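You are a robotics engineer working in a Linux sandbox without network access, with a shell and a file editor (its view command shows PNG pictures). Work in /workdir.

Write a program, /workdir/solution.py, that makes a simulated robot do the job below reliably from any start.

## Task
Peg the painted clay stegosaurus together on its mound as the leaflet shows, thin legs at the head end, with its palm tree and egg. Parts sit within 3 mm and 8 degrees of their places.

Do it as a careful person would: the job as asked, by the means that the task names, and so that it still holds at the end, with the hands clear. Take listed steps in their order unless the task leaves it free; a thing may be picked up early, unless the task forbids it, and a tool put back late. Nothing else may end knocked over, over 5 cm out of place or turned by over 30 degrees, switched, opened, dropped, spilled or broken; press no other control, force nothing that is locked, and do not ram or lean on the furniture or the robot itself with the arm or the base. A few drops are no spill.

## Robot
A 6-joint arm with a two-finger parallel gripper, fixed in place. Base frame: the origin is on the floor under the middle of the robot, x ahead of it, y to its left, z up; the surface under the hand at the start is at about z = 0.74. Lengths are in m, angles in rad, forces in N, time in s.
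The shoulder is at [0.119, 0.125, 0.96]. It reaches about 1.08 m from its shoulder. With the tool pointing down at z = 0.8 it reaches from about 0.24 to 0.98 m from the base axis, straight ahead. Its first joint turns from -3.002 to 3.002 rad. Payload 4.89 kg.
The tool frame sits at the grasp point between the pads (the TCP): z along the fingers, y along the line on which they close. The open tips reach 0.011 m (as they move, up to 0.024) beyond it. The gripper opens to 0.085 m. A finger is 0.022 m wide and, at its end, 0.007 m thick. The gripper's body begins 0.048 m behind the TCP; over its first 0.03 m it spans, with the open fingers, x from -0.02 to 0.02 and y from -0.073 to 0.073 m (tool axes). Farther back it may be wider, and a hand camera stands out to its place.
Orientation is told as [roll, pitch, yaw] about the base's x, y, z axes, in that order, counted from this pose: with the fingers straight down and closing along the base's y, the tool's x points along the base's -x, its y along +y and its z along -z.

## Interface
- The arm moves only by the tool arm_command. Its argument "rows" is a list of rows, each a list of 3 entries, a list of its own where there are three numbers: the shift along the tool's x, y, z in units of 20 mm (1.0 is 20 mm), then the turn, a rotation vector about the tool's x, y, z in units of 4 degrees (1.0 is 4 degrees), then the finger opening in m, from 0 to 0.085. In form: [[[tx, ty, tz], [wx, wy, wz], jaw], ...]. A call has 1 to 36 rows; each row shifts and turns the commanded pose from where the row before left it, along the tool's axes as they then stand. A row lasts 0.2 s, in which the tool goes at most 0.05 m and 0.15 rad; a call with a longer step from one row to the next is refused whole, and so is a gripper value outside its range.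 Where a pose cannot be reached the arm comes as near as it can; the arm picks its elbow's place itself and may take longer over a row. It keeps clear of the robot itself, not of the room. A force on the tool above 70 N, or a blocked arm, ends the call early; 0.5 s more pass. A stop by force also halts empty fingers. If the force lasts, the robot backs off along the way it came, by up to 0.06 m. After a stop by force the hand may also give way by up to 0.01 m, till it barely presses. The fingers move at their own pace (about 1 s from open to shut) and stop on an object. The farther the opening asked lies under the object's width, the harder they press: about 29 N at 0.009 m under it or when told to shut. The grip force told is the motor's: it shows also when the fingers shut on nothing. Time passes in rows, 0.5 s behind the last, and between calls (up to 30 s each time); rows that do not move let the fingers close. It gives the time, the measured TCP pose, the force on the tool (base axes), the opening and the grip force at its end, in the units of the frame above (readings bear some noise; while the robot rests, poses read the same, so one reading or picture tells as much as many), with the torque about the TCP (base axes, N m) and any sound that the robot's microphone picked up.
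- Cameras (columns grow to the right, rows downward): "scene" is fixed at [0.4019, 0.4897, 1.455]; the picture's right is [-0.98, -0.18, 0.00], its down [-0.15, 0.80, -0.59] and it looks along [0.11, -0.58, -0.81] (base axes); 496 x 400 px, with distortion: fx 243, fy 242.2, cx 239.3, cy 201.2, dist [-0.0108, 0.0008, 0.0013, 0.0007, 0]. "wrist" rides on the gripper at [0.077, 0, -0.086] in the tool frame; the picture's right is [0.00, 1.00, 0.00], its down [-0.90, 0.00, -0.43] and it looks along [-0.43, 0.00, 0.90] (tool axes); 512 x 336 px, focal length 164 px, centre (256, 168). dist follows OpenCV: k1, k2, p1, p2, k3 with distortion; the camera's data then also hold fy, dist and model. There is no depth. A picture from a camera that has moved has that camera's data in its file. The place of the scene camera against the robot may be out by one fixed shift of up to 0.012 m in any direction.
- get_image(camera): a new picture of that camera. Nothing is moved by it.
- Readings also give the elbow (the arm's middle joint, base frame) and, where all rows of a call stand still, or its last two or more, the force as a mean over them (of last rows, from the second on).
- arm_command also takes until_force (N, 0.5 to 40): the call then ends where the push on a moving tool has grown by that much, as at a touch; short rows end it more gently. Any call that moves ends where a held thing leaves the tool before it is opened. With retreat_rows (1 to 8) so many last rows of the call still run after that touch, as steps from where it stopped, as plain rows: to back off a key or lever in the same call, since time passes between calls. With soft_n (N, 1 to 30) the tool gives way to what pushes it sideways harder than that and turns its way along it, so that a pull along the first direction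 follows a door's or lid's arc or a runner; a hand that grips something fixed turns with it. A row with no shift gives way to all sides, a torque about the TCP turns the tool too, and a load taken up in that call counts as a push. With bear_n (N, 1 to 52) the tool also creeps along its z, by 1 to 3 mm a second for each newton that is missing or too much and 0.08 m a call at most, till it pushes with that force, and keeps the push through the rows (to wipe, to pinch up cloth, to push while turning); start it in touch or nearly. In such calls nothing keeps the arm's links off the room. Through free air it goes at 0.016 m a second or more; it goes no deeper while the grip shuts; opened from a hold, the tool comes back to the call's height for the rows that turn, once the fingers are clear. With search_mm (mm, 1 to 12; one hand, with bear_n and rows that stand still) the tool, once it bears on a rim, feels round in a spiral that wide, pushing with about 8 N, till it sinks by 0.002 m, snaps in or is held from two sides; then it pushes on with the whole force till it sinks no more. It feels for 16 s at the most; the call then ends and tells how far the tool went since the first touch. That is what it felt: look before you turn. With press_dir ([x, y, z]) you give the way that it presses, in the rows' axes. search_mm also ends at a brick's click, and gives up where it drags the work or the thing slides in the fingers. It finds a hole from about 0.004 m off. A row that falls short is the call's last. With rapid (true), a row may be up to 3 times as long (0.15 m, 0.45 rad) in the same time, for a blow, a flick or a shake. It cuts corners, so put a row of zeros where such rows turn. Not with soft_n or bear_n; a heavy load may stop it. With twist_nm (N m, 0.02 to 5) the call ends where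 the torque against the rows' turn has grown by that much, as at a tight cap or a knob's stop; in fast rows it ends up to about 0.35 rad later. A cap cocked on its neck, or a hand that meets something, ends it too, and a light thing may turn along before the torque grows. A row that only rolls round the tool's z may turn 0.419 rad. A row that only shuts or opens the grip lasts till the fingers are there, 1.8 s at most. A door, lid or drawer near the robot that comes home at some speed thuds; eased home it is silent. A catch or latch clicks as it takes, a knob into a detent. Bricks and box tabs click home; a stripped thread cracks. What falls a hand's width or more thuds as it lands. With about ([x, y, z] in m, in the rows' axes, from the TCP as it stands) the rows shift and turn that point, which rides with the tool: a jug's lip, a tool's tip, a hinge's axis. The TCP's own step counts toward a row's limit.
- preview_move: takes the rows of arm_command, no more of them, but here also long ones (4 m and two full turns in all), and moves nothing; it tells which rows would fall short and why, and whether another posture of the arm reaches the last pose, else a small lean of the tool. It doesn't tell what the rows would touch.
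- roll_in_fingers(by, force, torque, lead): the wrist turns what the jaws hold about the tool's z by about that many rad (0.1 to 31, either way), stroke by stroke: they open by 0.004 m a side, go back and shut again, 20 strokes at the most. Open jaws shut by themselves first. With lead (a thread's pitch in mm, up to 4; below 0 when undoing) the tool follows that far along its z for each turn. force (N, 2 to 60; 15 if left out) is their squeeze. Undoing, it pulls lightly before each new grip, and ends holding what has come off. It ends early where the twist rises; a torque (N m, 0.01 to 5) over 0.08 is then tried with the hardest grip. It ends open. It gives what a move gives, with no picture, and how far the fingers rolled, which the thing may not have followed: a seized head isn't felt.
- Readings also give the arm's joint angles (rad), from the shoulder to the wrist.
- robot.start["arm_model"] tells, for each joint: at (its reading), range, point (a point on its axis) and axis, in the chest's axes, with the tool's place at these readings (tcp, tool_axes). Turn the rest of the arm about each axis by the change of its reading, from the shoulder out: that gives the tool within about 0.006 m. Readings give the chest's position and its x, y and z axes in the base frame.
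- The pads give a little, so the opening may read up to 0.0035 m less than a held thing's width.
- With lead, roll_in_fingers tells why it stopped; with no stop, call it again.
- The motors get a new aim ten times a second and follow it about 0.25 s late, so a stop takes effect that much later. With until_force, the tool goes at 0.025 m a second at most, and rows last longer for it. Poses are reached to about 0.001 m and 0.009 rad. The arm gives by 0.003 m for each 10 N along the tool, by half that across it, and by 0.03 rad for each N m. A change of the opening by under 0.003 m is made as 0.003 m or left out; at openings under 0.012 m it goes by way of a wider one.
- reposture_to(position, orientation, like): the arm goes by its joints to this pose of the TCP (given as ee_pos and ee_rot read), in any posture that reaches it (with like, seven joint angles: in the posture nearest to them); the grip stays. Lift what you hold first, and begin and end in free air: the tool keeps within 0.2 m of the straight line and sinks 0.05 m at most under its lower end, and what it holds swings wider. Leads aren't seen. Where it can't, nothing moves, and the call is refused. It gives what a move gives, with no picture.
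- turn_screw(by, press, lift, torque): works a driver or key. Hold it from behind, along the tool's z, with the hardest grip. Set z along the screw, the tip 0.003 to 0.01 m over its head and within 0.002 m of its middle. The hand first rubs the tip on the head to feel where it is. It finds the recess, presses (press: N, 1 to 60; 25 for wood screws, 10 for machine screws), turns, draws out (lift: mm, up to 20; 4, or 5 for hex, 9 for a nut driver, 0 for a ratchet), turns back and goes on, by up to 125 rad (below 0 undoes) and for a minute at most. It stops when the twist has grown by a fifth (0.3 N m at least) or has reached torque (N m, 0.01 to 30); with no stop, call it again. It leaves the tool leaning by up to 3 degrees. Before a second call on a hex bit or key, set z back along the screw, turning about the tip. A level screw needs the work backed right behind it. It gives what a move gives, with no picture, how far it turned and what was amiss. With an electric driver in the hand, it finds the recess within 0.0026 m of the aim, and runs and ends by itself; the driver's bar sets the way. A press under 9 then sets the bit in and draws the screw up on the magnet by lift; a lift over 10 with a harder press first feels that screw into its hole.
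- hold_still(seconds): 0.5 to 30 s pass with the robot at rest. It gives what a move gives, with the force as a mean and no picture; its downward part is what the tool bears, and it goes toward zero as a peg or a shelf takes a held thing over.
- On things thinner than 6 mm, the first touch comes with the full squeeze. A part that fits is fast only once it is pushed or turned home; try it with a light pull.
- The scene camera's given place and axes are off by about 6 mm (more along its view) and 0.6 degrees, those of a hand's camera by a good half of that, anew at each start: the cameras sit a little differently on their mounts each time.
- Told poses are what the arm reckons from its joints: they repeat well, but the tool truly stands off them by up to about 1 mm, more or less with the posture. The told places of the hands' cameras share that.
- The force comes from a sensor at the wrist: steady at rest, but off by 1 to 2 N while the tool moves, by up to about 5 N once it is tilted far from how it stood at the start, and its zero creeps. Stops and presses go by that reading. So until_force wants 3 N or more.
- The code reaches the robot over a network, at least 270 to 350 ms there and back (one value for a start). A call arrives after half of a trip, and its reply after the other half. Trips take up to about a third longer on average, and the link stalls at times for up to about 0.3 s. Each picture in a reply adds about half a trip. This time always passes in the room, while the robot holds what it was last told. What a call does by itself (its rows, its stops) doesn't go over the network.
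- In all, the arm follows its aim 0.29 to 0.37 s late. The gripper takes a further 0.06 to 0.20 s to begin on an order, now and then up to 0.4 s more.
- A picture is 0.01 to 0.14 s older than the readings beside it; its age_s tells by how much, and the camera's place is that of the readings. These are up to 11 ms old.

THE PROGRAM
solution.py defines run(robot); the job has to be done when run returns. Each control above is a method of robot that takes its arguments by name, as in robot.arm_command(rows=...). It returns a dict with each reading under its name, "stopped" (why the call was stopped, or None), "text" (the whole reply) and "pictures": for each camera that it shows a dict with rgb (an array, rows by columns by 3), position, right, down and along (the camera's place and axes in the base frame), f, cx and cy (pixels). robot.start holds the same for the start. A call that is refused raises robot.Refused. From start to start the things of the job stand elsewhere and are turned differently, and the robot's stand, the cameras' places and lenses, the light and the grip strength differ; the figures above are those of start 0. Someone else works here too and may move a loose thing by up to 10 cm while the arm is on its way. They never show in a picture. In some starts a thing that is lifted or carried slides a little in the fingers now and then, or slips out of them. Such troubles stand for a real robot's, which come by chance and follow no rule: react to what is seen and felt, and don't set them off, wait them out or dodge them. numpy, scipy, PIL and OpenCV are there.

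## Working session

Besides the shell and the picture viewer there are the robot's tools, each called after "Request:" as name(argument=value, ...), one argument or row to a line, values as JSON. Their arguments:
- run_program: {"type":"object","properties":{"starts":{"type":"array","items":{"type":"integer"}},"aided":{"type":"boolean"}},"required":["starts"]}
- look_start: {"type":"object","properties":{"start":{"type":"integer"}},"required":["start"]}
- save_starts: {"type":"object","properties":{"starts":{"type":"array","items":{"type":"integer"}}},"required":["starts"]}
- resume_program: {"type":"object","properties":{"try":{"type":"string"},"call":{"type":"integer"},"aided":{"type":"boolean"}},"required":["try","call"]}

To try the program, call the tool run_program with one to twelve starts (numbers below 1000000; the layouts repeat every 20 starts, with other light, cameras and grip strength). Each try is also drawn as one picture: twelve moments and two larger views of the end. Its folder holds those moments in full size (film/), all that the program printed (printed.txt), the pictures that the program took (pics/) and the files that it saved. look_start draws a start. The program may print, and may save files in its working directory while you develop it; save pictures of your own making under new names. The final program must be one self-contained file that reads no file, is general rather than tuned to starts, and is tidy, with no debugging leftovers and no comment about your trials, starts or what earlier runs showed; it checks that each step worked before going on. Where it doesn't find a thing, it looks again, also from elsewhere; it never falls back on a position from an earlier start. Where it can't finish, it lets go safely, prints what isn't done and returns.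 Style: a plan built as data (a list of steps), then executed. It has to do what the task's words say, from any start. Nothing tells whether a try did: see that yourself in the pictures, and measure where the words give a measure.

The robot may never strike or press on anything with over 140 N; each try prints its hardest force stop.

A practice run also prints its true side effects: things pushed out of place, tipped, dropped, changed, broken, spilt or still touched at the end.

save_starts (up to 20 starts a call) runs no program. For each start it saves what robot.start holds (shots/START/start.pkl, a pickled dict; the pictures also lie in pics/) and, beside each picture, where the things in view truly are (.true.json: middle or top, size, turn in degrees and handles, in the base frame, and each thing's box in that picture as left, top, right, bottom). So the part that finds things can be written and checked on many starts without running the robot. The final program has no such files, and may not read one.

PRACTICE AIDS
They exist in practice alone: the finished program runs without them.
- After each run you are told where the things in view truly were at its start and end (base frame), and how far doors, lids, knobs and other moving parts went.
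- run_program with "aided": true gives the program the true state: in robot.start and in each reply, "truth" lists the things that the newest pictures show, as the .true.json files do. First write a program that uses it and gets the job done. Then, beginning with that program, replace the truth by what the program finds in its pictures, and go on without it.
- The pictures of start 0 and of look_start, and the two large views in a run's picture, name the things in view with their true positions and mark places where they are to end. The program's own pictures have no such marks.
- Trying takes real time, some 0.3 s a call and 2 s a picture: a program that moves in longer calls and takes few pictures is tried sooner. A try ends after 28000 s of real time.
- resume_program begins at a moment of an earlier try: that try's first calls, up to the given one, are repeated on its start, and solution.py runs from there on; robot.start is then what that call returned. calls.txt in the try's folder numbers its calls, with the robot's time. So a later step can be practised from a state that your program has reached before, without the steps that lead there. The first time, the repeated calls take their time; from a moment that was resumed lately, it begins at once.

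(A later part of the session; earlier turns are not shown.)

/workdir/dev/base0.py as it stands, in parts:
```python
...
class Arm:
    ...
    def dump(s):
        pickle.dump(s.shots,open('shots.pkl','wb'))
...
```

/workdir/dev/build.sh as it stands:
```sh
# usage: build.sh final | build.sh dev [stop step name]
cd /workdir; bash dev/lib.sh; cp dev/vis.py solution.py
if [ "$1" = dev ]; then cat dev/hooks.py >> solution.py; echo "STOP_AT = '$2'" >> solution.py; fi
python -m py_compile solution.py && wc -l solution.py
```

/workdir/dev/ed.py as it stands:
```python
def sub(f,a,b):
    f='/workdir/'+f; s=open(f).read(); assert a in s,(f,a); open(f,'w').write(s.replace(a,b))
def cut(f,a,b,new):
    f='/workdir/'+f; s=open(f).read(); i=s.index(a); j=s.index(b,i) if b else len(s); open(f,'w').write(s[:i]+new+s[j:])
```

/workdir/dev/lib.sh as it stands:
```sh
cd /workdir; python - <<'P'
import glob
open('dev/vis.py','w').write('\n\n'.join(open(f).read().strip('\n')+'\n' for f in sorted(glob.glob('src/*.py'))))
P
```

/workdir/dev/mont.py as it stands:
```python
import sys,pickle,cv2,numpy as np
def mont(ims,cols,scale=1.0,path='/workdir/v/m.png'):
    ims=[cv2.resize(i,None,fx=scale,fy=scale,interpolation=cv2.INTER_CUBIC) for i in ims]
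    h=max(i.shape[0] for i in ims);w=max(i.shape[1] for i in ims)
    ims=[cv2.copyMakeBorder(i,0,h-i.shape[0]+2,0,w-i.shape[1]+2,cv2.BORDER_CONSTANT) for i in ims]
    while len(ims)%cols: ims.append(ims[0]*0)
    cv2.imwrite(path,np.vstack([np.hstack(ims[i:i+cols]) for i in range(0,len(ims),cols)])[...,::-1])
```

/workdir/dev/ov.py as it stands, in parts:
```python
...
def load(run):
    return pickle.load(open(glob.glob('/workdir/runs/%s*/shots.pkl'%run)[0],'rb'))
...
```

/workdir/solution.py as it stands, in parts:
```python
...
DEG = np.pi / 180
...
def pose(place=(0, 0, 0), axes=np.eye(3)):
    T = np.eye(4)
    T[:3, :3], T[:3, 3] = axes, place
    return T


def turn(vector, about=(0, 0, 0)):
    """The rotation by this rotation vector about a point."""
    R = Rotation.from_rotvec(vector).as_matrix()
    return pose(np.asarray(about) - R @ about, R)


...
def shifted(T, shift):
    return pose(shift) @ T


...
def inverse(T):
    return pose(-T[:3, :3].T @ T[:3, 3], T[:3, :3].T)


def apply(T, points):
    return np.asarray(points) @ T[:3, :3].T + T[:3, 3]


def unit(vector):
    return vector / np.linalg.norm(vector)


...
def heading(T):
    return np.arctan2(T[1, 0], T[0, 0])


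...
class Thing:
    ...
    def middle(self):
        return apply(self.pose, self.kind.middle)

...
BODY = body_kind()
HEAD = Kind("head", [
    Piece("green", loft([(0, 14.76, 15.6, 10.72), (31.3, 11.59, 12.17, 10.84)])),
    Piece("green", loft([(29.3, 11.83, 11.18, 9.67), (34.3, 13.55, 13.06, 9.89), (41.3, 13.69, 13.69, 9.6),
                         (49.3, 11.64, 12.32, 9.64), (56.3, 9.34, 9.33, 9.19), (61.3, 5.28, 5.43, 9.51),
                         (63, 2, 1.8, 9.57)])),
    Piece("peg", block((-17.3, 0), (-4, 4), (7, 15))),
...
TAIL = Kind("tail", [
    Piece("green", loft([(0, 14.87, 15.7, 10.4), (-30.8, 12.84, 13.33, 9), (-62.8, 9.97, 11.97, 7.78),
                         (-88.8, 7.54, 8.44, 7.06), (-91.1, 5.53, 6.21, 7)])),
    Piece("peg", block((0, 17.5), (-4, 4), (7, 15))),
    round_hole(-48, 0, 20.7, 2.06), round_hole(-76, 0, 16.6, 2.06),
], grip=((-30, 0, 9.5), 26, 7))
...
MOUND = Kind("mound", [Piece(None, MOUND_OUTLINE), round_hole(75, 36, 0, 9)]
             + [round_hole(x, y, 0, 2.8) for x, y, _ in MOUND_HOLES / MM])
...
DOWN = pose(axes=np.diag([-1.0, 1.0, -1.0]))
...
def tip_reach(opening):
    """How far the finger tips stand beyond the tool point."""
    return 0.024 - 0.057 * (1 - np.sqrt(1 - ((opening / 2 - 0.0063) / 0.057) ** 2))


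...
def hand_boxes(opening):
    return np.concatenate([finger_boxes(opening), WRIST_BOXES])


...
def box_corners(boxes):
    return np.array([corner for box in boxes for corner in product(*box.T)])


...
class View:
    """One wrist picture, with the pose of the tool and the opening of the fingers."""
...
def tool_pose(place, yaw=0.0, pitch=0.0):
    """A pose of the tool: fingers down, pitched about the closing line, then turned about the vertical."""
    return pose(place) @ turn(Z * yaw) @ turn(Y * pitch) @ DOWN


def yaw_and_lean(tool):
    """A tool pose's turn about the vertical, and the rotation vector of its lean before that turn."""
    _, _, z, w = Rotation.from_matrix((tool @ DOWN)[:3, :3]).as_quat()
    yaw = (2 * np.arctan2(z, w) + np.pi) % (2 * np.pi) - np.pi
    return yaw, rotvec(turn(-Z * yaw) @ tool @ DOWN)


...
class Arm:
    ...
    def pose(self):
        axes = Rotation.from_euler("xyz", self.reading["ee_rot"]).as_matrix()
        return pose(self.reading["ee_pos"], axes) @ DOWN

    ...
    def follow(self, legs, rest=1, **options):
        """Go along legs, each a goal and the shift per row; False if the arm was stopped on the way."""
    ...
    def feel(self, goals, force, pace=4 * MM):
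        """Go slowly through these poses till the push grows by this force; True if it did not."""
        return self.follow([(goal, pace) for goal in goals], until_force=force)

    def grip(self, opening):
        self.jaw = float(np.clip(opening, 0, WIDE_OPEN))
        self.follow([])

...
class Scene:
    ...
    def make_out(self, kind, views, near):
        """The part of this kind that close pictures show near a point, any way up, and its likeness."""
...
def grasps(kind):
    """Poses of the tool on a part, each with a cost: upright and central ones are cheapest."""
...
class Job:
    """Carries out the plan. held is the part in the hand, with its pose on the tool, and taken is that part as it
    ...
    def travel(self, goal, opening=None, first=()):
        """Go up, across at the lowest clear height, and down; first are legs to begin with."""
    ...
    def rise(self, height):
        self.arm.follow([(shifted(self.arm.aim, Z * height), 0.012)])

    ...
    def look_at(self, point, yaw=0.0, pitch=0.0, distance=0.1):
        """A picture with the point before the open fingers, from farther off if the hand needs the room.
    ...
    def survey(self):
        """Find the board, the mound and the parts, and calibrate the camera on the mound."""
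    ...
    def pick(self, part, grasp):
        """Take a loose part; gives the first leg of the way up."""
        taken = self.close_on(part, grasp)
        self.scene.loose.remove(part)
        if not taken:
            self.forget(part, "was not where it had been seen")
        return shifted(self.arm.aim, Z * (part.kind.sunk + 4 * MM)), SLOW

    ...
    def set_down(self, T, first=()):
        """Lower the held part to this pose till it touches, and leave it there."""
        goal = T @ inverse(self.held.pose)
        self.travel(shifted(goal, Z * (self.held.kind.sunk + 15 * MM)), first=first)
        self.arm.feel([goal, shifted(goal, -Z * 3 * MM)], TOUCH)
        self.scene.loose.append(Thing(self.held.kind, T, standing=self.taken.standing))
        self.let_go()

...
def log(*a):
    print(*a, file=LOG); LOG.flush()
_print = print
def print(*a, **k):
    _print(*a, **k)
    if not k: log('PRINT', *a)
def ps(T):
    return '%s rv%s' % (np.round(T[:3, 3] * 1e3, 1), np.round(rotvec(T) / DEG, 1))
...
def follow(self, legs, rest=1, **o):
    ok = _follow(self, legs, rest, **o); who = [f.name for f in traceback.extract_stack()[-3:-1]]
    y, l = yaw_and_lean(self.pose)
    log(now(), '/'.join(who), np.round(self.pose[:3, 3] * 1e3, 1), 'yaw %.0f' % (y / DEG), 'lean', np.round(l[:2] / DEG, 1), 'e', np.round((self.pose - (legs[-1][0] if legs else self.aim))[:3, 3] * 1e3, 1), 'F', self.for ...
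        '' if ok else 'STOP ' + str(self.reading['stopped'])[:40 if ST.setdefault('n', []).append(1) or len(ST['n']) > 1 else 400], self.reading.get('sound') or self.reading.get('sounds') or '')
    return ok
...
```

View /workdir/v/a.png

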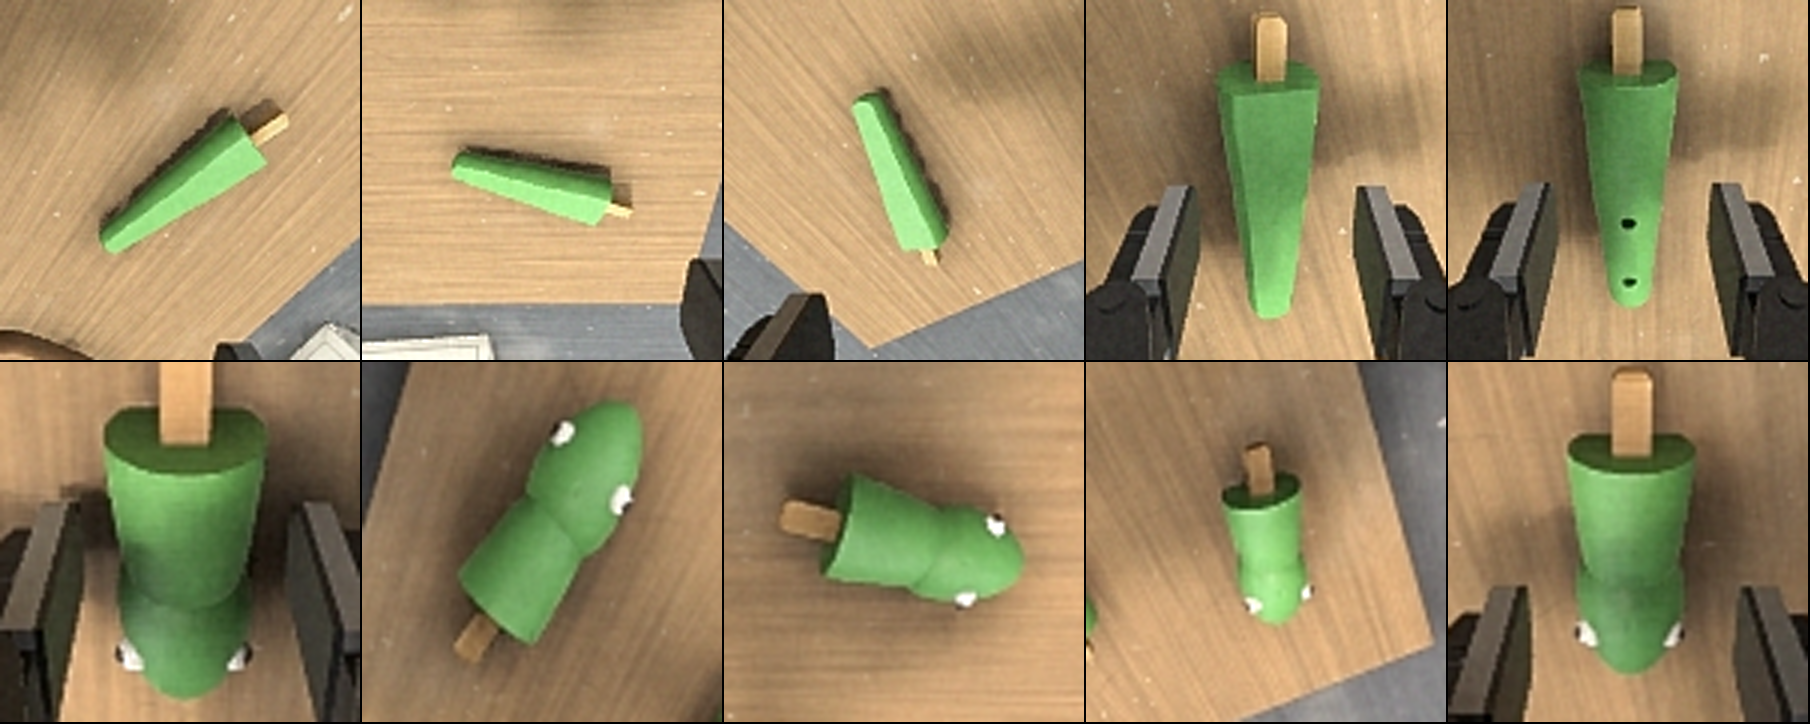

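```bash
cd /workdir/dev
cat > probe_roll.py <<'P'

def run(robot):
    job = Job(robot); arm = job.arm
    try:
        job.survey(); sc = job.scene
        mode = int(abs(robot.start['ee_pos'][1]) * 1e4) % 2
        def truth(key):
            return [t for t in SHOTS[-1]['truth'] if key in t['name']][0]
        def grasp(c, yaw, lean, w, overlap):
            T = pose(c) @ turn(Z * yaw) @ turn(X * lean * DEG) @ DOWN @ pose(Z * (overlap - tip_reach(w)))
            return T
        def clear(T, *ws):
            low = min(apply(T, box_corners(hand_boxes(w)))[:, 2].min() for w in ws)
            return max(sc.floor + .0025 - low, 0)
        parts = {k: [p for p in sc.loose if p.kind is k][0] for k in (BODY, HEAD, TAIL)}
        spot = np.array([.665, .385])
        # park the body on the mound, out of the way
        def carry(part, T):
            g = min(grasps(part.kind), key=lambda g: g[0] + 9 * (abs(yaw_and_lean(part.pose @ g[1])[0]) > 2))[1]
            lift = job.pick(part, g); job.set_down(T, first=[lift]); return sc.loose[-1]
        carry(parts[BODY], sc.fixed['mound'].pose @ turn(Z * heading(inverse(sc.fixed['mound'].pose) @ parts[BODY].pose)))
        order = [(TAIL, 'dinosaur tail', HEAD), (HEAD, 'dinosaur head', TAIL)]
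        kind, key, other = order[mode]
        carry(parts[other], shifted(parts[other].pose, (.80 - parts[other].middle[0], 0, 0)))
        sc.loose.remove(parts[kind]); c = parts[kind].middle
        for n, (a, b) in enumerate([(15, 40), (15, 30), (15, 20), (15, 20), (15, 20), (15, 20), (15, 20), (15, 20), (15, 20)] + [(0, 0)]):
            first = len(SHOTS)
            for yaw in (-60, 0, 60): job.look_at(c, yaw, -10, .1)
            t = truth(key); c = np.array(t['centre']); log('FALLEN', first, t); _print(key, t['centre'], t['yaw'], t['tilt'])
            if not a: break
            yaw = (t['yaw'] * DEG) % np.pi - np.pi; w = .027
            if yaw < -2.2: yaw += np.pi
            s = -np.sign(yaw)
            T = grasp(c, yaw, -a * s, w, .005); T = T @ pose(-Z * clear(T, w, w + .011))
            job.travel(T @ pose(-Z * .035), w + .011); arm.follow([(T @ pose(-Z * .004), .004), (T, .001)], until_force=4); arm.grip(.012)
            w = arm.width; G = grasp((*spot, sc.floor + .016), -s * np.pi / 2, b * s, w, .004); up = clear(G, w + .007); G = shifted(G, Z * up)
            log('ROLL', a, b, 'raise', up)
            arm.follow([(shifted(arm.aim, Z * .03), .01), (shifted(G, Z * .025), .015), (shifted(G, Z * .004), .004)]); arm.feel([G], 3, .001)
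            arm.grip(w + .007); arm.follow([(arm.aim @ pose(-Z * .04), .008)]); job.rise(.04); c = np.array([*spot, sc.floor + .013])
    except Exception:
        log(traceback.format_exc()); _print(traceback.format_exc())
    finally:
        pickle.dump(SHOTS, open('shots.pkl', 'wb'))
P
python - <<'P'
import pickle,glob
from ov import *
for f in sorted(glob.glob('/workdir/shots/*/start.pkl'),key=lambda f:int(f.split('/')[-2])):
    d=pickle.load(open(f,'rb')); print(f.split('/')[-2],int(abs(d['ee_pos'][1])*1e4)%2,end='; ')
P
cd ..; bash dev/build.sh dev; cat dev/probe_roll.py >> solution.py
```

```text
0 1; 1 1; 2 1; 3 1; 4 1; 5 0; 6 0; 7 1; 8 1; 9 0; 10 1; 11 1; 12 1; 13 0; 14 0; 15 1; 16 0; 17 1; 18 1; 19 1; 1783 solution.py
```

Request:
run_program(
  starts=[5,4],
  aided=true,
)

```text
start 5: the program ran to its end; ended at 438 s after 174 calls; force stops 0; side effects: none; picture: runs/016_start5/film.png
truly, at the start (base frame, m): thin green leg middle [0.578, 0.225, 0.782], turned -90.0 degrees; thin green leg middle [0.578, 0.125, 0.782], turned -90.0 degrees; thick green leg middle [0.578, 0.075, 0.782], turned -90.0 degrees; thick green leg middle [0.578, 0.175, 0.782], turned -90.0 degrees; green dinosaur body middle [0.773, 0.365, 0.78], turned -90.0 degrees; green dinosaur head middle [0.588, 0.378, 0.765], turned -90.0 degrees; green dinosaur tail middle [0.678, 0.363, 0.764], turned -90.0 degrees; yellow back plate middle [0.583, -0.065, 0.771], turned -90.0 degrees; orange back plate middle [0.583, -0.185, 0.774], turned -90.0 degrees; red back plate middle [0.643, -0.065, 0.778], turned -90.0 degrees; orange back plate middle [0.583, -0.125, 0.774], turned -90.0 degrees; yellow back plate middle [0.643, -0.125, 0.771], turned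 -90.0 degrees; cream tail spike middle [0.643, -0.185, 0.774], turned -90.0 degrees; cream tail spike middle [0.578, -0.005, 0.774], turned -90.0 degrees; brown palm trunk middle [0.728, -0.065, 0.814], turned -90.0 degrees; green palm crown middle [0.793, -0.13, 0.765], turned -90.0 degrees
truly, at the end (base frame, m): thin green leg middle [0.578, 0.225, 0.782], turned -90.0 degrees; thin green leg middle [0.578, 0.125, 0.782], turned -90.0 degrees; thick green leg middle [0.578, 0.075, 0.782], turned -90.0 degrees; thick green leg middle [0.578, 0.175, 0.782], turned -90.0 degrees; green dinosaur body middle [0.739, 0.12, 0.8], turned -90.0 degrees; green dinosaur head middle [0.8, 0.377, 0.765], turned -91.0 degrees; green dinosaur tail middle [0.673, 0.385, 0.764], turned -88.0 degrees; yellow back plate middle [0.583, -0.065, 0.771], turned -90.0 degrees; orange back plate middle [0.583, -0.185, 0.774], turned -90.0 degrees; red back plate middle [0.643, -0.065, 0.778], turned -90.0 degrees; orange back plate middle [0.583, -0.125, 0.774], turned -90.0 degrees; yellow back plate middle [0.643, -0.125, 0.771], turned -90.0 degrees; cream tail spike middle [0.578, -0.005, 0.774], turned -90.0 degrees; blue clay egg middle [0.728, -0.185, 0.772], turned -90.0 degrees; brown clay mound middle [0.738, 0.12, 0.762], turned -90.0 degrees; figure parts board middle [0.688, 0.12, 0.753], turned -90.0 degrees
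dinosaur tail [0.678, 0.363, 0.764] -90.0 0
dinosaur tail [0.678, 0.384, 0.764] -89.0 0
dinosaur tail [0.676, 0.386, 0.764] -90.0 0
dinosaur tail [0.673, 0.386, 0.764] -90.0 0
dinosaur tail [0.673, 0.385, 0.764] -88.0 0
dinosaur tail [0.674, 0.385, 0.764] -89.0 0
dinosaur tail [0.674, 0.386, 0.764] -89.0 0
dinosaur tail [0.674, 0.385, 0.764] -89.0 0
dinosaur tail [0.673, 0.385, 0.764] -89.0 0
dinosaur tail [0.673, 0.385, 0.764] -88.0 0

start 4: the program ran to its end; ended at 453 s after 175 calls; force stops 0; side effects: none; picture: runs/016_start4/film.png
truly, at the start (base frame, m): thin green leg middle [0.578, 0.225, 0.782], turned -90.0 degrees; thin green leg middle [0.578, 0.125, 0.782], turned -90.0 degrees; thick green leg middle [0.578, 0.075, 0.782], turned -90.0 degrees; thick green leg middle [0.578, 0.175, 0.782], turned -90.0 degrees; green dinosaur body middle [0.773, 0.365, 0.78], turned -90.0 degrees; green dinosaur head middle [0.588, 0.378, 0.765], turned -90.0 degrees; green dinosaur tail middle [0.678, 0.363, 0.764], turned -90.0 degrees; yellow back plate middle [0.583, -0.065, 0.771], turned -90.0 degrees; orange back plate middle [0.583, -0.185, 0.774], turned -90.0 degrees; red back plate middle [0.643, -0.065, 0.778], turned -90.0 degrees; orange back plate middle [0.583, -0.125, 0.774], turned -90.0 degrees; yellow back plate middle [0.643, -0.125, 0.771], turned -90.0 degrees; cream tail spike middle [0.578, -0.005, 0.774], turned -90.0 degrees; brown palm trunk middle [0.728, -0.065, 0.814], turned -90.0 degrees; green palm crown middle [0.793, -0.13, 0.765], turned -90.0 degrees; blue clay egg middle [0.728, -0.185, 0.772], turned -90.0 degrees
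truly, at the end (base frame, m): thin green leg middle [0.578, 0.225, 0.782], turned -90.0 degrees; thin green leg middle [0.578, 0.125, 0.782], turned -90.0 degrees; thick green leg middle [0.578, 0.075, 0.782], turned -90.0 degrees; thick green leg middle [0.578, 0.175, 0.782], turned -90.0 degrees; green dinosaur body middle [0.739, 0.122, 0.8], turned -90.0 degrees; green dinosaur head middle [0.673, 0.385, 0.765], turned -93.0 degrees; green dinosaur tail middle [0.8, 0.363, 0.764], turned -90.0 degrees; yellow back plate middle [0.583, -0.065, 0.771], turned -90.0 degrees; orange back plate middle [0.583, -0.185, 0.774], turned -90.0 degrees; red back plate middle [0.643, -0.065, 0.778], turned -90.0 degrees; orange back plate middle [0.583, -0.125, 0.774], turned -90.0 degrees; yellow back plate middle [0.643, -0.125, 0.771], turned -90.0 degrees; brown palm trunk middle [0.728, -0.065, 0.814], turned -90.0 degrees; green palm crown middle [0.793, -0.13, 0.765], turned -90.0 degrees; blue clay egg middle [0.728, -0.185, 0.772], turned -90.0 degrees; brown clay mound middle [0.738, 0.12, 0.762], turned -90.0 degrees
dinosaur head [0.588, 0.378, 0.765] -90.0 0
dinosaur head [0.682, 0.38, 0.765] -93.0 0
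dinosaur head [0.677, 0.385, 0.765] -93.0 0
dinosaur head [0.672, 0.385, 0.765] -95.0 0
dinosaur head [0.672, 0.385, 0.765] -94.0 0
dinosaur head [0.672, 0.385, 0.765] -96.0 0
dinosaur head [0.672, 0.384, 0.765] -94.0 0
dinosaur head [0.673, 0.385, 0.765] -94.0 0
dinosaur head [0.671, 0.384, 0.765] -95.0 0
dinosaur head [0.673, 0.385, 0.765] -93.0 0
```

```bash
cd /workdir/dev; python - <<'P'
from ed import *
cut('dev/probe_roll.py','        for n, (a, b) in','    except Exception','''        todo = ['T', 'R', 'R', 'R', 'R', 'R', 'T', 'T', 'T', 'T', 'T', 'T', '']
        while True:
            first = len(SHOTS)
            for yaw in (-60, 0, 60): job.look_at(c, yaw, -10, .1)
            t = truth(key); c = np.array(t['centre']); log('FALLEN', first, t); _print(key, t['centre'], t['yaw'], t['tilt'], 'next', todo[0])
            if todo[0] == 'R' and t['tilt'] < 20: act = 'T'
            else: act = todo.pop(0)
            if not act or ST.setdefault('k', []).append(1) or len(ST['k']) > 14: break
            _print(act)
            views = [view_of(s) for s in SHOTS[first:]]
            sc_, p = sc.make_out(kind, views, c); ax = p.pose[:3, 0] * (1 if kind is TAIL else -1)   # toward the peg
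            log('MADE', sc_, ps(p.pose), p.middle - c)
            h = np.arctan2(ax[1], ax[0]); w = .027
            wrap = lambda a: (a + np.pi) % (2 * np.pi) - np.pi
            if act == 'R' or abs(wrap(h + np.pi / 2)) > .5:
                a, b = (18, 38) if act == 'R' else (0, 0)
                yaw = h % np.pi - np.pi
                if abs(wrap(yaw + np.pi / 2)) > 1.2: yaw += np.pi * (yaw < -np.pi / 2)
                s = -np.sign(yaw)
                T = grasp(c, yaw, -a * s, w, .004); T = T @ pose(-Z * clear(T, w, w + .011))
                job.travel(T @ pose(-Z * .035), w + .011); arm.follow([(T @ pose(-Z * .004), .004), (T, .001)], until_force=4); arm.grip(.012)
                w = arm.width; y2 = -s * np.pi / 2 if act == 'R' else wrap(yaw - h - np.pi / 2)
                G = grasp((*spot, sc.floor + .016), y2, b * s, w, .004); up = clear(G, w + .007); G = shifted(G, Z * up)
                arm.follow([(shifted(arm.aim, Z * .03), .01), (shifted(G, Z * .025), .015), (shifted(G, Z * .004), .004)]); arm.feel([G], 3, .001)
                arm.grip(w + .007); arm.follow([(arm.aim @ pose(-Z * .04), .008)]); job.rise(.04); c = np.array([*spot, sc.floor + .013]); h = -np.pi / 2
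                if act == 'R': continue
            u = np.array([np.cos(h), np.sin(h), 0]); far = .025 if kind is TAIL else .018
            g = c - u * far; g[2] = sc.floor + .011; w = .021 if kind is TAIL else .027
            T = tool_pose(g, wrap(h + np.pi), 58 * DEG) @ pose(Z * (.007 - tip_reach(w))); T = shifted(T, Z * clear(T, w, w + .014))
            job.travel(shifted(T, Z * .04), w + .014); arm.follow([(shifted(T, Z * .004), .004), (T, .001)], until_force=4); arm.grip(.01); w = arm.width
            end = apply(inverse(arm.pose), c + u * (.055 if kind is TAIL else .04))
            pitch = -(62 if kind is TAIL else 55)
            G = tool_pose((0, 0, 0), -np.pi / 2, pitch * DEG); G = shifted(G, np.array([.665, .42, sc.floor + .003]) - apply(G, end)); log('TOPPLE', clear(G, w + .01)); G = shifted(G, Z * clear(G, w + .01))
            arm.follow([(shifted(arm.aim, Z * .11), .015), (shifted(G, Z * .05), .015), (shifted(G, Z * .005), .005)]); arm.feel([shifted(G, -Z * .004)], 2.5, .001)
            arm.grip(w + .012); arm.follow([], rest=3); job.rise(.06); c = np.array([.665, .45, sc.floor + .013])
''')
sub('dev/probe_roll.py',"        def truth(key):","""        def view_of(s): 
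            v = View(s['pic'], arm.camera, s['w']); v.n = -1; return v
        def truth(key):""")
P
cd ..; bash dev/build.sh dev; cat dev/probe_roll.py >> solution.py; python -m py_compile solution.py
```

```text
1783 solution.py
```

```bash
cd /workdir; sed -i 's/np.array(\[.665, .42, sc.floor + .003\])/np.array([.665, .34, sc.floor + .003])/; s/c = np.array(\[.665, .45, sc.floor + .013\])/c = np.array([.665, .39, sc.floor + .013])/' dev/probe_roll.py; bash dev/build.sh dev; cat dev/probe_roll.py >> solution.py; python -m py_compile solution.py
```

```text
1783 solution.py
```

Request:
run_program(
  starts=[5,4],
  aided=true,
)

```text
start 5: the program ran to its end; ended at 469 s after 160 calls; force stops 0; side effects: none; picture: runs/017_start5/film.png
truly, at the start (base frame, m): thin green leg middle [0.578, 0.225, 0.782], turned -90.0 degrees; thin green leg middle [0.578, 0.125, 0.782], turned -90.0 degrees; thick green leg middle [0.578, 0.075, 0.782], turned -90.0 degrees; thick green leg middle [0.578, 0.175, 0.782], turned -90.0 degrees; green dinosaur body middle [0.773, 0.365, 0.78], turned -90.0 degrees; green dinosaur head middle [0.588, 0.378, 0.765], turned -90.0 degrees; green dinosaur tail middle [0.678, 0.363, 0.764], turned -90.0 degrees; yellow back plate middle [0.583, -0.065, 0.771], turned -90.0 degrees; orange back plate middle [0.583, -0.185, 0.774], turned -90.0 degrees; red back plate middle [0.643, -0.065, 0.778], turned -90.0 degrees; orange back plate middle [0.583, -0.125, 0.774], turned -90.0 degrees; yellow back plate middle [0.643, -0.125, 0.771], turned -90.0 degrees; cream tail spike middle [0.643, -0.185, 0.774], turned -90.0 degrees; cream tail spike middle [0.578, -0.005, 0.774], turned -90.0 degrees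; brown palm trunk middle [0.728, -0.065, 0.814], turned -90.0 degrees; green palm crown middle [0.793, -0.13, 0.765], turned -90.0 degrees
truly, at the end (base frame, m): thin green leg middle [0.578, 0.225, 0.782], turned -90.0 degrees; thin green leg middle [0.578, 0.125, 0.782], turned -90.0 degrees; thick green leg middle [0.578, 0.075, 0.782], turned -90.0 degrees; thick green leg middle [0.578, 0.175, 0.782], turned -90.0 degrees; green dinosaur body middle [0.738, 0.12, 0.8], turned -90.0 degrees; green dinosaur head middle [0.8, 0.378, 0.765], turned -91.0 degrees; green dinosaur tail middle [0.685, 0.408, 0.761], turned 86.0 degrees; yellow back plate middle [0.583, -0.065, 0.771], turned -90.0 degrees; orange back plate middle [0.583, -0.185, 0.774], turned -90.0 degrees; red back plate middle [0.643, -0.065, 0.778], turned -90.0 degrees; orange back plate middle [0.583, -0.125, 0.774], turned -90.0 degrees; yellow back plate middle [0.643, -0.125, 0.771], turned -90.0 degrees; cream tail spike middle [0.578, -0.005, 0.774], turned -90.0 degrees; brown palm trunk middle [0.728, -0.065, 0.814], turned -90.0 degrees; green palm crown middle [0.793, -0.13, 0.765], turned -90.0 degrees; blue clay egg middle [0.728, -0.185, 0.772], turned -90.0 degrees
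dinosaur tail [0.678, 0.363, 0.764] -90.0 0 next T
T
dinosaur tail [0.662, 0.402, 0.761] 89.0 166 next R
R
dinosaur tail [0.692, 0.386, 0.763] 100.0 105 next R
R
dinosaur tail [0.675, 0.384, 0.763] 93.0 105 next R
R
dinosaur tail [0.675, 0.386, 0.763] 93.0 105 next R
R
dinosaur tail [0.675, 0.385, 0.763] 92.0 105 next R
R
dinosaur tail [0.676, 0.385, 0.763] 92.0 105 next T
T
dinosaur tail [0.685, 0.408, 0.761] 86.0 166 next T
T
Traceback (most recent call last):
  File "solution.py", line 1840, in run
    job.travel(shifted(T, Z * .04), w + .014); arm.follow([(shifted(T, Z * .004), .004), (T, .001)], until_force=4); arm.grip(.01); w = arm.width
    ~~~~~~~~~~^^^^^^^^^^^^^^^^^^^^^^^^^^^^^^^
  File "solution.py", line 1394, in travel
    raise Retry("the arm was stopped on its way")
<run_path>.Retry: the arm was stopped on its way

start 4: the program ran to its end; ended at 602 s after 178 calls; force stops 0; side effects: none; picture: runs/017_start4/film.png
truly, at the start (base frame, m): thin green leg middle [0.578, 0.225, 0.782], turned -90.0 degrees; thin green leg middle [0.578, 0.125, 0.782], turned -90.0 degrees; thick green leg middle [0.578, 0.075, 0.782], turned -90.0 degrees; thick green leg middle [0.578, 0.175, 0.782], turned -90.0 degrees; green dinosaur body middle [0.773, 0.365, 0.78], turned -90.0 degrees; green dinosaur head middle [0.588, 0.378, 0.765], turned -90.0 degrees; green dinosaur tail middle [0.678, 0.363, 0.764], turned -90.0 degrees; yellow back plate middle [0.583, -0.065, 0.771], turned -90.0 degrees; orange back plate middle [0.583, -0.185, 0.774], turned -90.0 degrees; red back plate middle [0.643, -0.065, 0.778], turned -90.0 degrees; orange back plate middle [0.583, -0.125, 0.774], turned -90.0 degrees; yellow back plate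 middle [0.643, -0.125, 0.771], turned -90.0 degrees; cream tail spike middle [0.578, -0.005, 0.774], turned -90.0 degrees; brown palm trunk middle [0.728, -0.065, 0.814], turned -90.0 degrees; green palm crown middle [0.793, -0.13, 0.765], turned -90.0 degrees; blue clay egg middle [0.728, -0.185, 0.772], turned -90.0 degrees
truly, at the end (base frame, m): thin green leg middle [0.578, 0.225, 0.782], turned -90.0 degrees; thin green leg middle [0.578, 0.125, 0.782], turned -90.0 degrees; thick green leg middle [0.578, 0.075, 0.782], turned -90.0 degrees; thick green leg middle [0.578, 0.175, 0.782], turned -90.0 degrees; green dinosaur body middle [0.739, 0.121, 0.8], turned -90.0 degrees; green dinosaur head middle [0.659, 0.399, 0.765], turned -99.0 degrees; green dinosaur tail middle [0.799, 0.363, 0.764], turned -91.0 degrees; yellow back plate middle [0.583, -0.065, 0.771], turned -90.0 degrees; orange back plate middle [0.583, -0.185, 0.774], turned -90.0 degrees; red back plate middle [0.643, -0.065, 0.778], turned -90.0 degrees; orange back plate middle [0.583, -0.125, 0.774], turned -90.0 degrees; yellow back plate middle [0.643, -0.125, 0.771], turned -90.0 degrees; cream tail spike middle [0.643, -0.185, 0.774], turned -90.0 degrees; cream tail spike middle [0.578, -0.005, 0.774], turned -90.0 degrees; brown palm trunk middle [0.728, -0.065, 0.814], turned -90.0 degrees; green palm crown middle [0.793, -0.13, 0.765], turned -90.0 degrees
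dinosaur head [0.588, 0.378, 0.765] -90.0 0 next T
T
dinosaur head [0.66, 0.388, 0.763] -91.0 153 next R
R
dinosaur head [0.671, 0.381, 0.764] -98.0 111 next R
R
dinosaur head [0.68, 0.382, 0.764] -98.0 111 next R
R
dinosaur head [0.681, 0.381, 0.764] -96.0 111 next R
R
dinosaur head [0.681, 0.382, 0.764] -96.0 111 next R
R
dinosaur head [0.68, 0.382, 0.764] -96.0 111 next T
T
dinosaur head [0.64, 0.382, 0.764] -80.0 134 next T
T
dinosaur head [0.659, 0.399, 0.765] -99.0 0 next T
T
Traceback (most recent call last):
  File "solution.py", line 1840, in run
    job.travel(shifted(T, Z * .04), w + .014); arm.follow([(shifted(T, Z * .004), .004), (T, .001)], until_force=4); arm.grip(.01); w = arm.width
    ~~~~~~~~~~^^^^^^^^^^^^^^^^^^^^^^^^^^^^^^^
  File "solution.py", line 1394, in travel
    raise Retry("the arm was stopped on its way")
<run_path>.Retry: the arm was stopped on its way
```

```bash
cd /workdir/dev; grep STOP ../runs/017*/log.txt | cut -c1-330
cat > probe_roll2.py <<'P'

def run(robot):
    job = Job(robot); arm = job.arm
    try:
        job.survey(); sc = job.scene
        mode = int(abs(robot.start['ee_pos'][1]) * 1e4) % 3
        def view_of(s):
            v = View(s['pic'], arm.camera, s['w']); v.n = -1; return v
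        def truth(key):
            return [t for t in SHOTS[-1]['truth'] if key in t['name']][0]
        parts = {k: [p for p in sc.loose if p.kind is k][0] for k in (BODY, HEAD, TAIL)}
        def carry(part, T):
            g = min(grasps(part.kind), key=lambda g: g[0] + 9 * (abs(yaw_and_lean(part.pose @ g[1])[0]) > 2))[1]
            lift = job.pick(part, g); job.set_down(T, first=[lift]); return sc.loose[-1]
        kind, key, others = [(TAIL, 'dinosaur tail', (BODY, HEAD)), (HEAD, 'dinosaur head', (BODY, TAIL)), (BODY, 'dinosaur body', (TAIL, HEAD))][mode]
        for k, y in zip(others, (-.035, .035)):
            M = sc.fixed['mound'].pose; carry(parts[k], M @ pose((0, y, 0)) @ turn(Z * heading(inverse(M) @ parts[k].pose)))
        sc.loose.remove(parts[kind]); c = parts[kind].middle; r = {TAIL: .013, HEAD: .013, BODY: .029}[kind]
        sign = 1 if c[0] < .7 else -1
        for n in range(13):
            first = len(SHOTS)
            for yaw in (-60, 0, 60): job.look_at(c, yaw, -10, .1)
            t = truth(key); c = np.array(t['centre']); log('FALLEN', first, t); _print(n, sign, t['centre'], t['yaw'], t['tilt'])
            if n == 12: break
            views = [view_of(s) for s in SHOTS[first:]]
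            sc_, p = sc.make_out(kind, views, c); ax = p.pose[:3, 0]; log('MADE', sc_, ps(p.pose), p.middle - c)
            if c[0] > .76: sign = -1
            if c[0] < .62: sign = 1
            d = unit(np.cross(ax, Z)); d *= np.sign(d[0]); yaw = np.arctan2(d[1], d[0]); d = d * sign
            g = apply(p.pose, [{TAIL: -.025, HEAD: .022, BODY: 0}[kind], 0, .010 if kind is not BODY else .027]); delta = 90 * DEG
            g[2] = sc.floor + 2 * r + .012 + tip_reach(0)
            T = tool_pose(g - d * r * delta * .4, yaw); job.travel(T, 0.0)
            arm.feel([shifted(T, -Z * .025)], 3, .001); log('TOP', arm.pose[2, 3] - tip_reach(0) - sc.floor)
            for _ in range(3):
                arm.aim = arm.pose; arm.follow([(shifted(arm.aim, d * 2 * r * delta / 3), .002)], bear_n=4); log(arm.reading['text'][:200].replace('\n', ' ') if n == 0 else '')
            arm.aim = arm.pose; job.rise(.03); c = c + d * r * delta
    except Exception:
        log(traceback.format_exc()); _print(traceback.format_exc())
    finally:
        pickle.dump(SHOTS, open('shots.pkl', 'wb'))
P
python - <<'P'
import pickle,glob
for f in sorted(glob.glob('/workdir/shots/*/start.pkl'),key=lambda f:int(f.split('/')[-2])):
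    d=pickle.load(open(f,'rb')); print(f.split('/')[-2],int(abs(d['ee_pos'][1])*1e4)%3,end='; ')
P
cd ..; bash dev/build.sh dev; cat dev/probe_roll2.py >> solution.py
```

```text
../runs/017_start4/log.txt:  79.9 set_down/feel [739.6 122.1 802.9] yaw 90 lean [0.  0.3] e [0.8 0.8 2.7] F [ 0.  -0.1 -2.2] w 56.7 STOP stopped in row 7: the force on the tool changed by as much as was asked; the commanded pose now lies on the row's line, as far along as the tool got 
../runs/017_start4/log.txt: 103.9 set_down/feel [799.7 370.6 777.5] yaw -90 lean [0.3 0.1] e [-0.2  0.1  2.5] F [-0.4 -0.7  1.1] w 25.7 STOP stopped in row 7: the force on the tool  
../runs/017_start4/log.txt: 415.1 <module>/run [685.5 363.1 865.8] yaw 48 lean [-55.5  -3.3] e [ 20.6 -16.1  43.4] F [-0.3  0.7 -0.7] w 25.7 STOP None 
../runs/017_start4/log.txt: 598.5 run/travel [664.6 431.6 819.6] yaw 80 lean [-0.4 54.3] e [0.7 0.9 3.9] F [0.8 0.8 2. ] w 41.3 STOP None 
../runs/017_start5/log.txt:  75.3 set_down/feel [738.4 118.6 803.4] yaw 90 lean [0.  0.2] e [ 0.3 -0.6  3. ] F [-0.4 -0.4 -3.1] w 56.8 STOP stopped in row 7: the force on the tool changed by as much as was asked; the commanded pose now lies on the row's line, as far along as the tool got 
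../runs/017_start5/log.txt:  96.8 set_down/feel [800.  383.6 778.6] yaw 90 lean [0.  0.2] e [-0.   0.7  2.1] F [-0.4 -0.4  1.2] w 26.0 STOP stopped in row 7: the force on the tool  
../runs/017_start5/log.txt: 441.0 run/feel [664.6 401.1 831.9] yaw -89 lean [ -0.1 -61.7] e [2.3 1.9 4. ] F [ 1.7 -0.9  0.2] w 18.7 STOP stopped in row 9: the force on the tool  
../runs/017_start5/log.txt: 465.8 run/travel [683.6 440.6 868.7] yaw 83 lean [-0.6 49.6] e [-3.6 -6.6 51.8] F [ 1.7 -0.9  0.6] w 34.8 STOP None 
../runs/017_start5/log.txt: 469.3 travel/rise [682.  438.6 892.9] yaw 84 lean [-0.7 49.5] e [-1.6 -2.  -5.8] F [ 1.7 -0.3 -0.3] w 34.8 STOP None 
0 0; 1 2; 2 2; 3 2; 4 0; 5 1; 6 2; 7 0; 8 2; 9 2; 10 2; 11 1; 12 1; 13 2; 14 0; 15 0; 16 2; 17 1; 18 2; 19 2; 1783 solution.py
```

Request:
run_program(
  starts=[0,5,2],
  aided=true,
)

```text
start 0: the program ran to its end; ended at 564 s after 193 calls; force stops 0; side effects: none; picture: runs/018_start0/film.png
truly, at the start (base frame, m): thin green leg middle [0.578, 0.225, 0.782], turned -90.0 degrees; thin green leg middle [0.578, 0.125, 0.782], turned -90.0 degrees; thick green leg middle [0.578, 0.075, 0.782], turned -90.0 degrees; thick green leg middle [0.578, 0.175, 0.782], turned -90.0 degrees; green dinosaur body middle [0.773, 0.365, 0.78], turned -90.0 degrees; green dinosaur head middle [0.588, 0.378, 0.765], turned -90.0 degrees; green dinosaur tail middle [0.678, 0.363, 0.764], turned -90.0 degrees; yellow back plate middle [0.583, -0.065, 0.771], turned -90.0 degrees; orange back plate middle [0.583, -0.185, 0.774], turned -90.0 degrees; red back plate middle [0.643, -0.065, 0.778], turned -90.0 degrees; orange back plate middle [0.583, -0.125, 0.774], turned -90.0 degrees; yellow back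 plate middle [0.643, -0.125, 0.771], turned -90.0 degrees; cream tail spike middle [0.643, -0.185, 0.774], turned -90.0 degrees; brown palm trunk middle [0.728, -0.065, 0.814], turned -90.0 degrees; green palm crown middle [0.793, -0.13, 0.765], turned -90.0 degrees; blue clay egg middle [0.728, -0.185, 0.772], turned -90.0 degrees
truly, at the end (base frame, m): thin green leg middle [0.578, 0.225, 0.782], turned -90.0 degrees; thin green leg middle [0.578, 0.125, 0.782], turned -90.0 degrees; thick green leg middle [0.578, 0.075, 0.782], turned -90.0 degrees; thick green leg middle [0.578, 0.175, 0.782], turned -90.0 degrees; green dinosaur body middle [0.774, 0.12, 0.8], turned -90.0 degrees; green dinosaur tail middle [0.717, 0.358, 0.764], turned -89.0 degrees; red back plate middle [0.643, -0.065, 0.778], turned -90.0 degrees; brown clay mound middle [0.738, 0.12, 0.762], turned -90.0 degrees; figure parts board middle [0.688, 0.12, 0.753], turned -90.0 degrees; dinosaur leaflet middle [0.991, 0.217, 0.873], turned -81.0 degrees
0 1 [0.678, 0.363, 0.764] -90.0 0
1 1 [0.76, 0.34, 0.764] -101.0 0
2 1 [0.777, 0.338, 0.766] -98.0 55
3 -1 [0.76, 0.343, 0.764] -98.0 0
4 -1 [0.752, 0.347, 0.764] -97.0 0
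5 -1 [0.744, 0.349, 0.764] -96.0 0
6 -1 [0.742, 0.35, 0.764] -94.0 0
7 -1 [0.738, 0.351, 0.764] -94.0 0
8 -1 [0.736, 0.352, 0.764] -93.0 0
9 -1 [0.735, 0.353, 0.764] -93.0 0
10 -1 [0.725, 0.355, 0.764] -92.0 0
11 -1 [0.724, 0.356, 0.764] -92.0 0
12 -1 [0.717, 0.358, 0.764] -89.0 0

start 5: the program ran to its end; ended at 546 s after 192 calls; force stops 0; side effects: none; picture: runs/018_start5/film.png
truly, at the start (base frame, m): thin green leg middle [0.578, 0.225, 0.782], turned -90.0 degrees; thin green leg middle [0.578, 0.125, 0.782], turned -90.0 degrees; thick green leg middle [0.578, 0.075, 0.782], turned -90.0 degrees; thick green leg middle [0.578, 0.175, 0.782], turned -90.0 degrees; green dinosaur body middle [0.773, 0.365, 0.78], turned -90.0 degrees; green dinosaur head middle [0.588, 0.378, 0.765], turned -90.0 degrees; green dinosaur tail middle [0.678, 0.363, 0.764], turned -90.0 degrees; yellow back plate middle [0.583, -0.065, 0.771], turned -90.0 degrees; orange back plate middle [0.583, -0.185, 0.774], turned -90.0 degrees; red back plate middle [0.643, -0.065, 0.778], turned -90.0 degrees; orange back plate middle [0.583, -0.125, 0.774], turned -90.0 degrees; yellow back plate middle [0.643, -0.125, 0.771], turned -90.0 degrees; cream tail spike middle [0.643, -0.185, 0.774], turned -90.0 degrees; cream tail spike middle [0.578, -0.005, 0.774], turned -90.0 degrees; brown palm trunk middle [0.728, -0.065, 0.814], turned -90.0 degrees; green palm crown middle [0.793, -0.13, 0.765], turned -90.0 degrees
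truly, at the end (base frame, m): thin green leg middle [0.578, 0.225, 0.782], turned -90.0 degrees; thin green leg middle [0.578, 0.125, 0.782], turned -90.0 degrees; thick green leg middle [0.578, 0.075, 0.782], turned -90.0 degrees; thick green leg middle [0.578, 0.175, 0.782], turned -90.0 degrees; green dinosaur body middle [0.773, 0.12, 0.8], turned -90.0 degrees; green dinosaur head middle [0.745, 0.436, 0.763], turned -86.0 degrees; green dinosaur tail middle [0.703, 0.082, 0.784], turned -90.0 degrees; yellow back plate middle [0.583, -0.065, 0.771], turned -90.0 degrees; orange back plate middle [0.583, -0.185, 0.774], turned -90.0 degrees; red back plate middle [0.643, -0.065, 0.778], turned -90.0 degrees; orange back plate middle [0.583, -0.125, 0.774], turned -90.0 degrees; yellow back plate middle [0.643, -0.125, 0.771], turned -90.0 degrees; cream tail spike middle [0.578, -0.005, 0.774], turned -90.0 degrees; brown palm trunk middle [0.728, -0.065, 0.814], turned -90.0 degrees; green palm crown middle [0.793, -0.13, 0.765], turned -90.0 degrees; blue clay egg middle [0.728, -0.185, 0.772], turned -90.0 degrees
0 1 [0.588, 0.378, 0.765] -90.0 0
1 1 [0.616, 0.431, 0.765] -83.0 0
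2 1 [0.631, 0.433, 0.768] -89.0 54
3 1 [0.645, 0.433, 0.764] -88.0 111
4 1 [0.646, 0.433, 0.764] -88.0 111
5 1 [0.646, 0.433, 0.764] -88.0 111
6 1 [0.652, 0.433, 0.764] -88.0 142
7 1 [0.67, 0.434, 0.764] -86.0 134
8 1 [0.706, 0.435, 0.765] -85.0 0
9 1 [0.736, 0.437, 0.764] -88.0 111
10 1 [0.745, 0.437, 0.763] -88.0 153
11 1 [0.764, 0.438, 0.764] -86.0 119
12 -1 [0.745, 0.436, 0.763] -86.0 153

start 2: the program ran to its end; ended at 624 s after 192 calls; force stops 0; side effects: none; picture: runs/018_start2/film.png
truly, at the start (base frame, m): thin green leg middle [0.578, 0.225, 0.782], turned -90.0 degrees; thin green leg middle [0.578, 0.125, 0.782], turned -90.0 degrees; thick green leg middle [0.578, 0.075, 0.782], turned -90.0 degrees; thick green leg middle [0.578, 0.175, 0.782], turned -90.0 degrees; green dinosaur body middle [0.773, 0.365, 0.78], turned -90.0 degrees; green dinosaur head middle [0.588, 0.378, 0.765], turned -90.0 degrees; green dinosaur tail middle [0.678, 0.363, 0.764], turned -90.0 degrees; yellow back plate middle [0.583, -0.065, 0.771], turned -90.0 degrees; orange back plate middle [0.583, -0.185, 0.774], turned -90.0 degrees; red back plate middle [0.643, -0.065, 0.778], turned -90.0 degrees; orange back plate middle [0.583, -0.125, 0.774], turned -90.0 degrees; yellow back plate middle [0.643, -0.125, 0.771], turned -90.0 degrees; cream tail spike middle [0.643, -0.185, 0.774], turned -90.0 degrees; cream tail spike middle [0.578, -0.005, 0.774], turned -90.0 degrees; brown palm trunk middle [0.728, -0.065, 0.814], turned -90.0 degrees; green palm crown middle [0.793, -0.13, 0.765], turned -90.0 degrees
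truly, at the end (base frame, m): thin green leg middle [0.578, 0.225, 0.782], turned -90.0 degrees; thin green leg middle [0.578, 0.125, 0.782], turned -90.0 degrees; thick green leg middle [0.578, 0.075, 0.782], turned -90.0 degrees; thick green leg middle [0.578, 0.175, 0.782], turned -90.0 degrees; green dinosaur body middle [0.743, 0.365, 0.78], turned -95.0 degrees; green dinosaur head middle [0.703, 0.143, 0.785], turned -91.0 degrees; green dinosaur tail middle [0.773, 0.083, 0.784], turned -90.0 degrees; yellow back plate middle [0.583, -0.065, 0.771], turned -90.0 degrees; orange back plate middle [0.583, -0.185, 0.774], turned -90.0 degrees; red back plate middle [0.643, -0.065, 0.778], turned -90.0 degrees; orange back plate middle [0.583, -0.125, 0.774], turned -90.0 degrees; yellow back plate middle [0.643, -0.125, 0.771], turned -90.0 degrees; cream tail spike middle [0.643, -0.185, 0.774], turned -90.0 degrees; brown palm trunk middle [0.728, -0.065, 0.814], turned -90.0 degrees; green palm crown middle [0.793, -0.13, 0.765], turned -90.0 degrees; blue clay egg middle [0.728, -0.185, 0.772], turned -90.0 degrees
0 -1 [0.773, 0.365, 0.78] -90.0 0
1 -1 [0.772, 0.365, 0.78] -90.0 0
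2 -1 [0.769, 0.365, 0.78] -90.0 0
3 -1 [0.768, 0.365, 0.78] -91.0 0
4 -1 [0.765, 0.365, 0.78] -91.0 0
5 -1 [0.758, 0.365, 0.78] -92.0 0
6 -1 [0.757, 0.365, 0.78] -92.0 0
7 -1 [0.757, 0.365, 0.78] -92.0 0
8 -1 [0.75, 0.365, 0.78] -94.0 0
9 -1 [0.75, 0.365, 0.78] -94.0 0
10 -1 [0.749, 0.365, 0.78] -94.0 0
11 -1 [0.748, 0.365, 0.78] -95.0 0
12 -1 [0.743, 0.365, 0.78] -95.0 0
```

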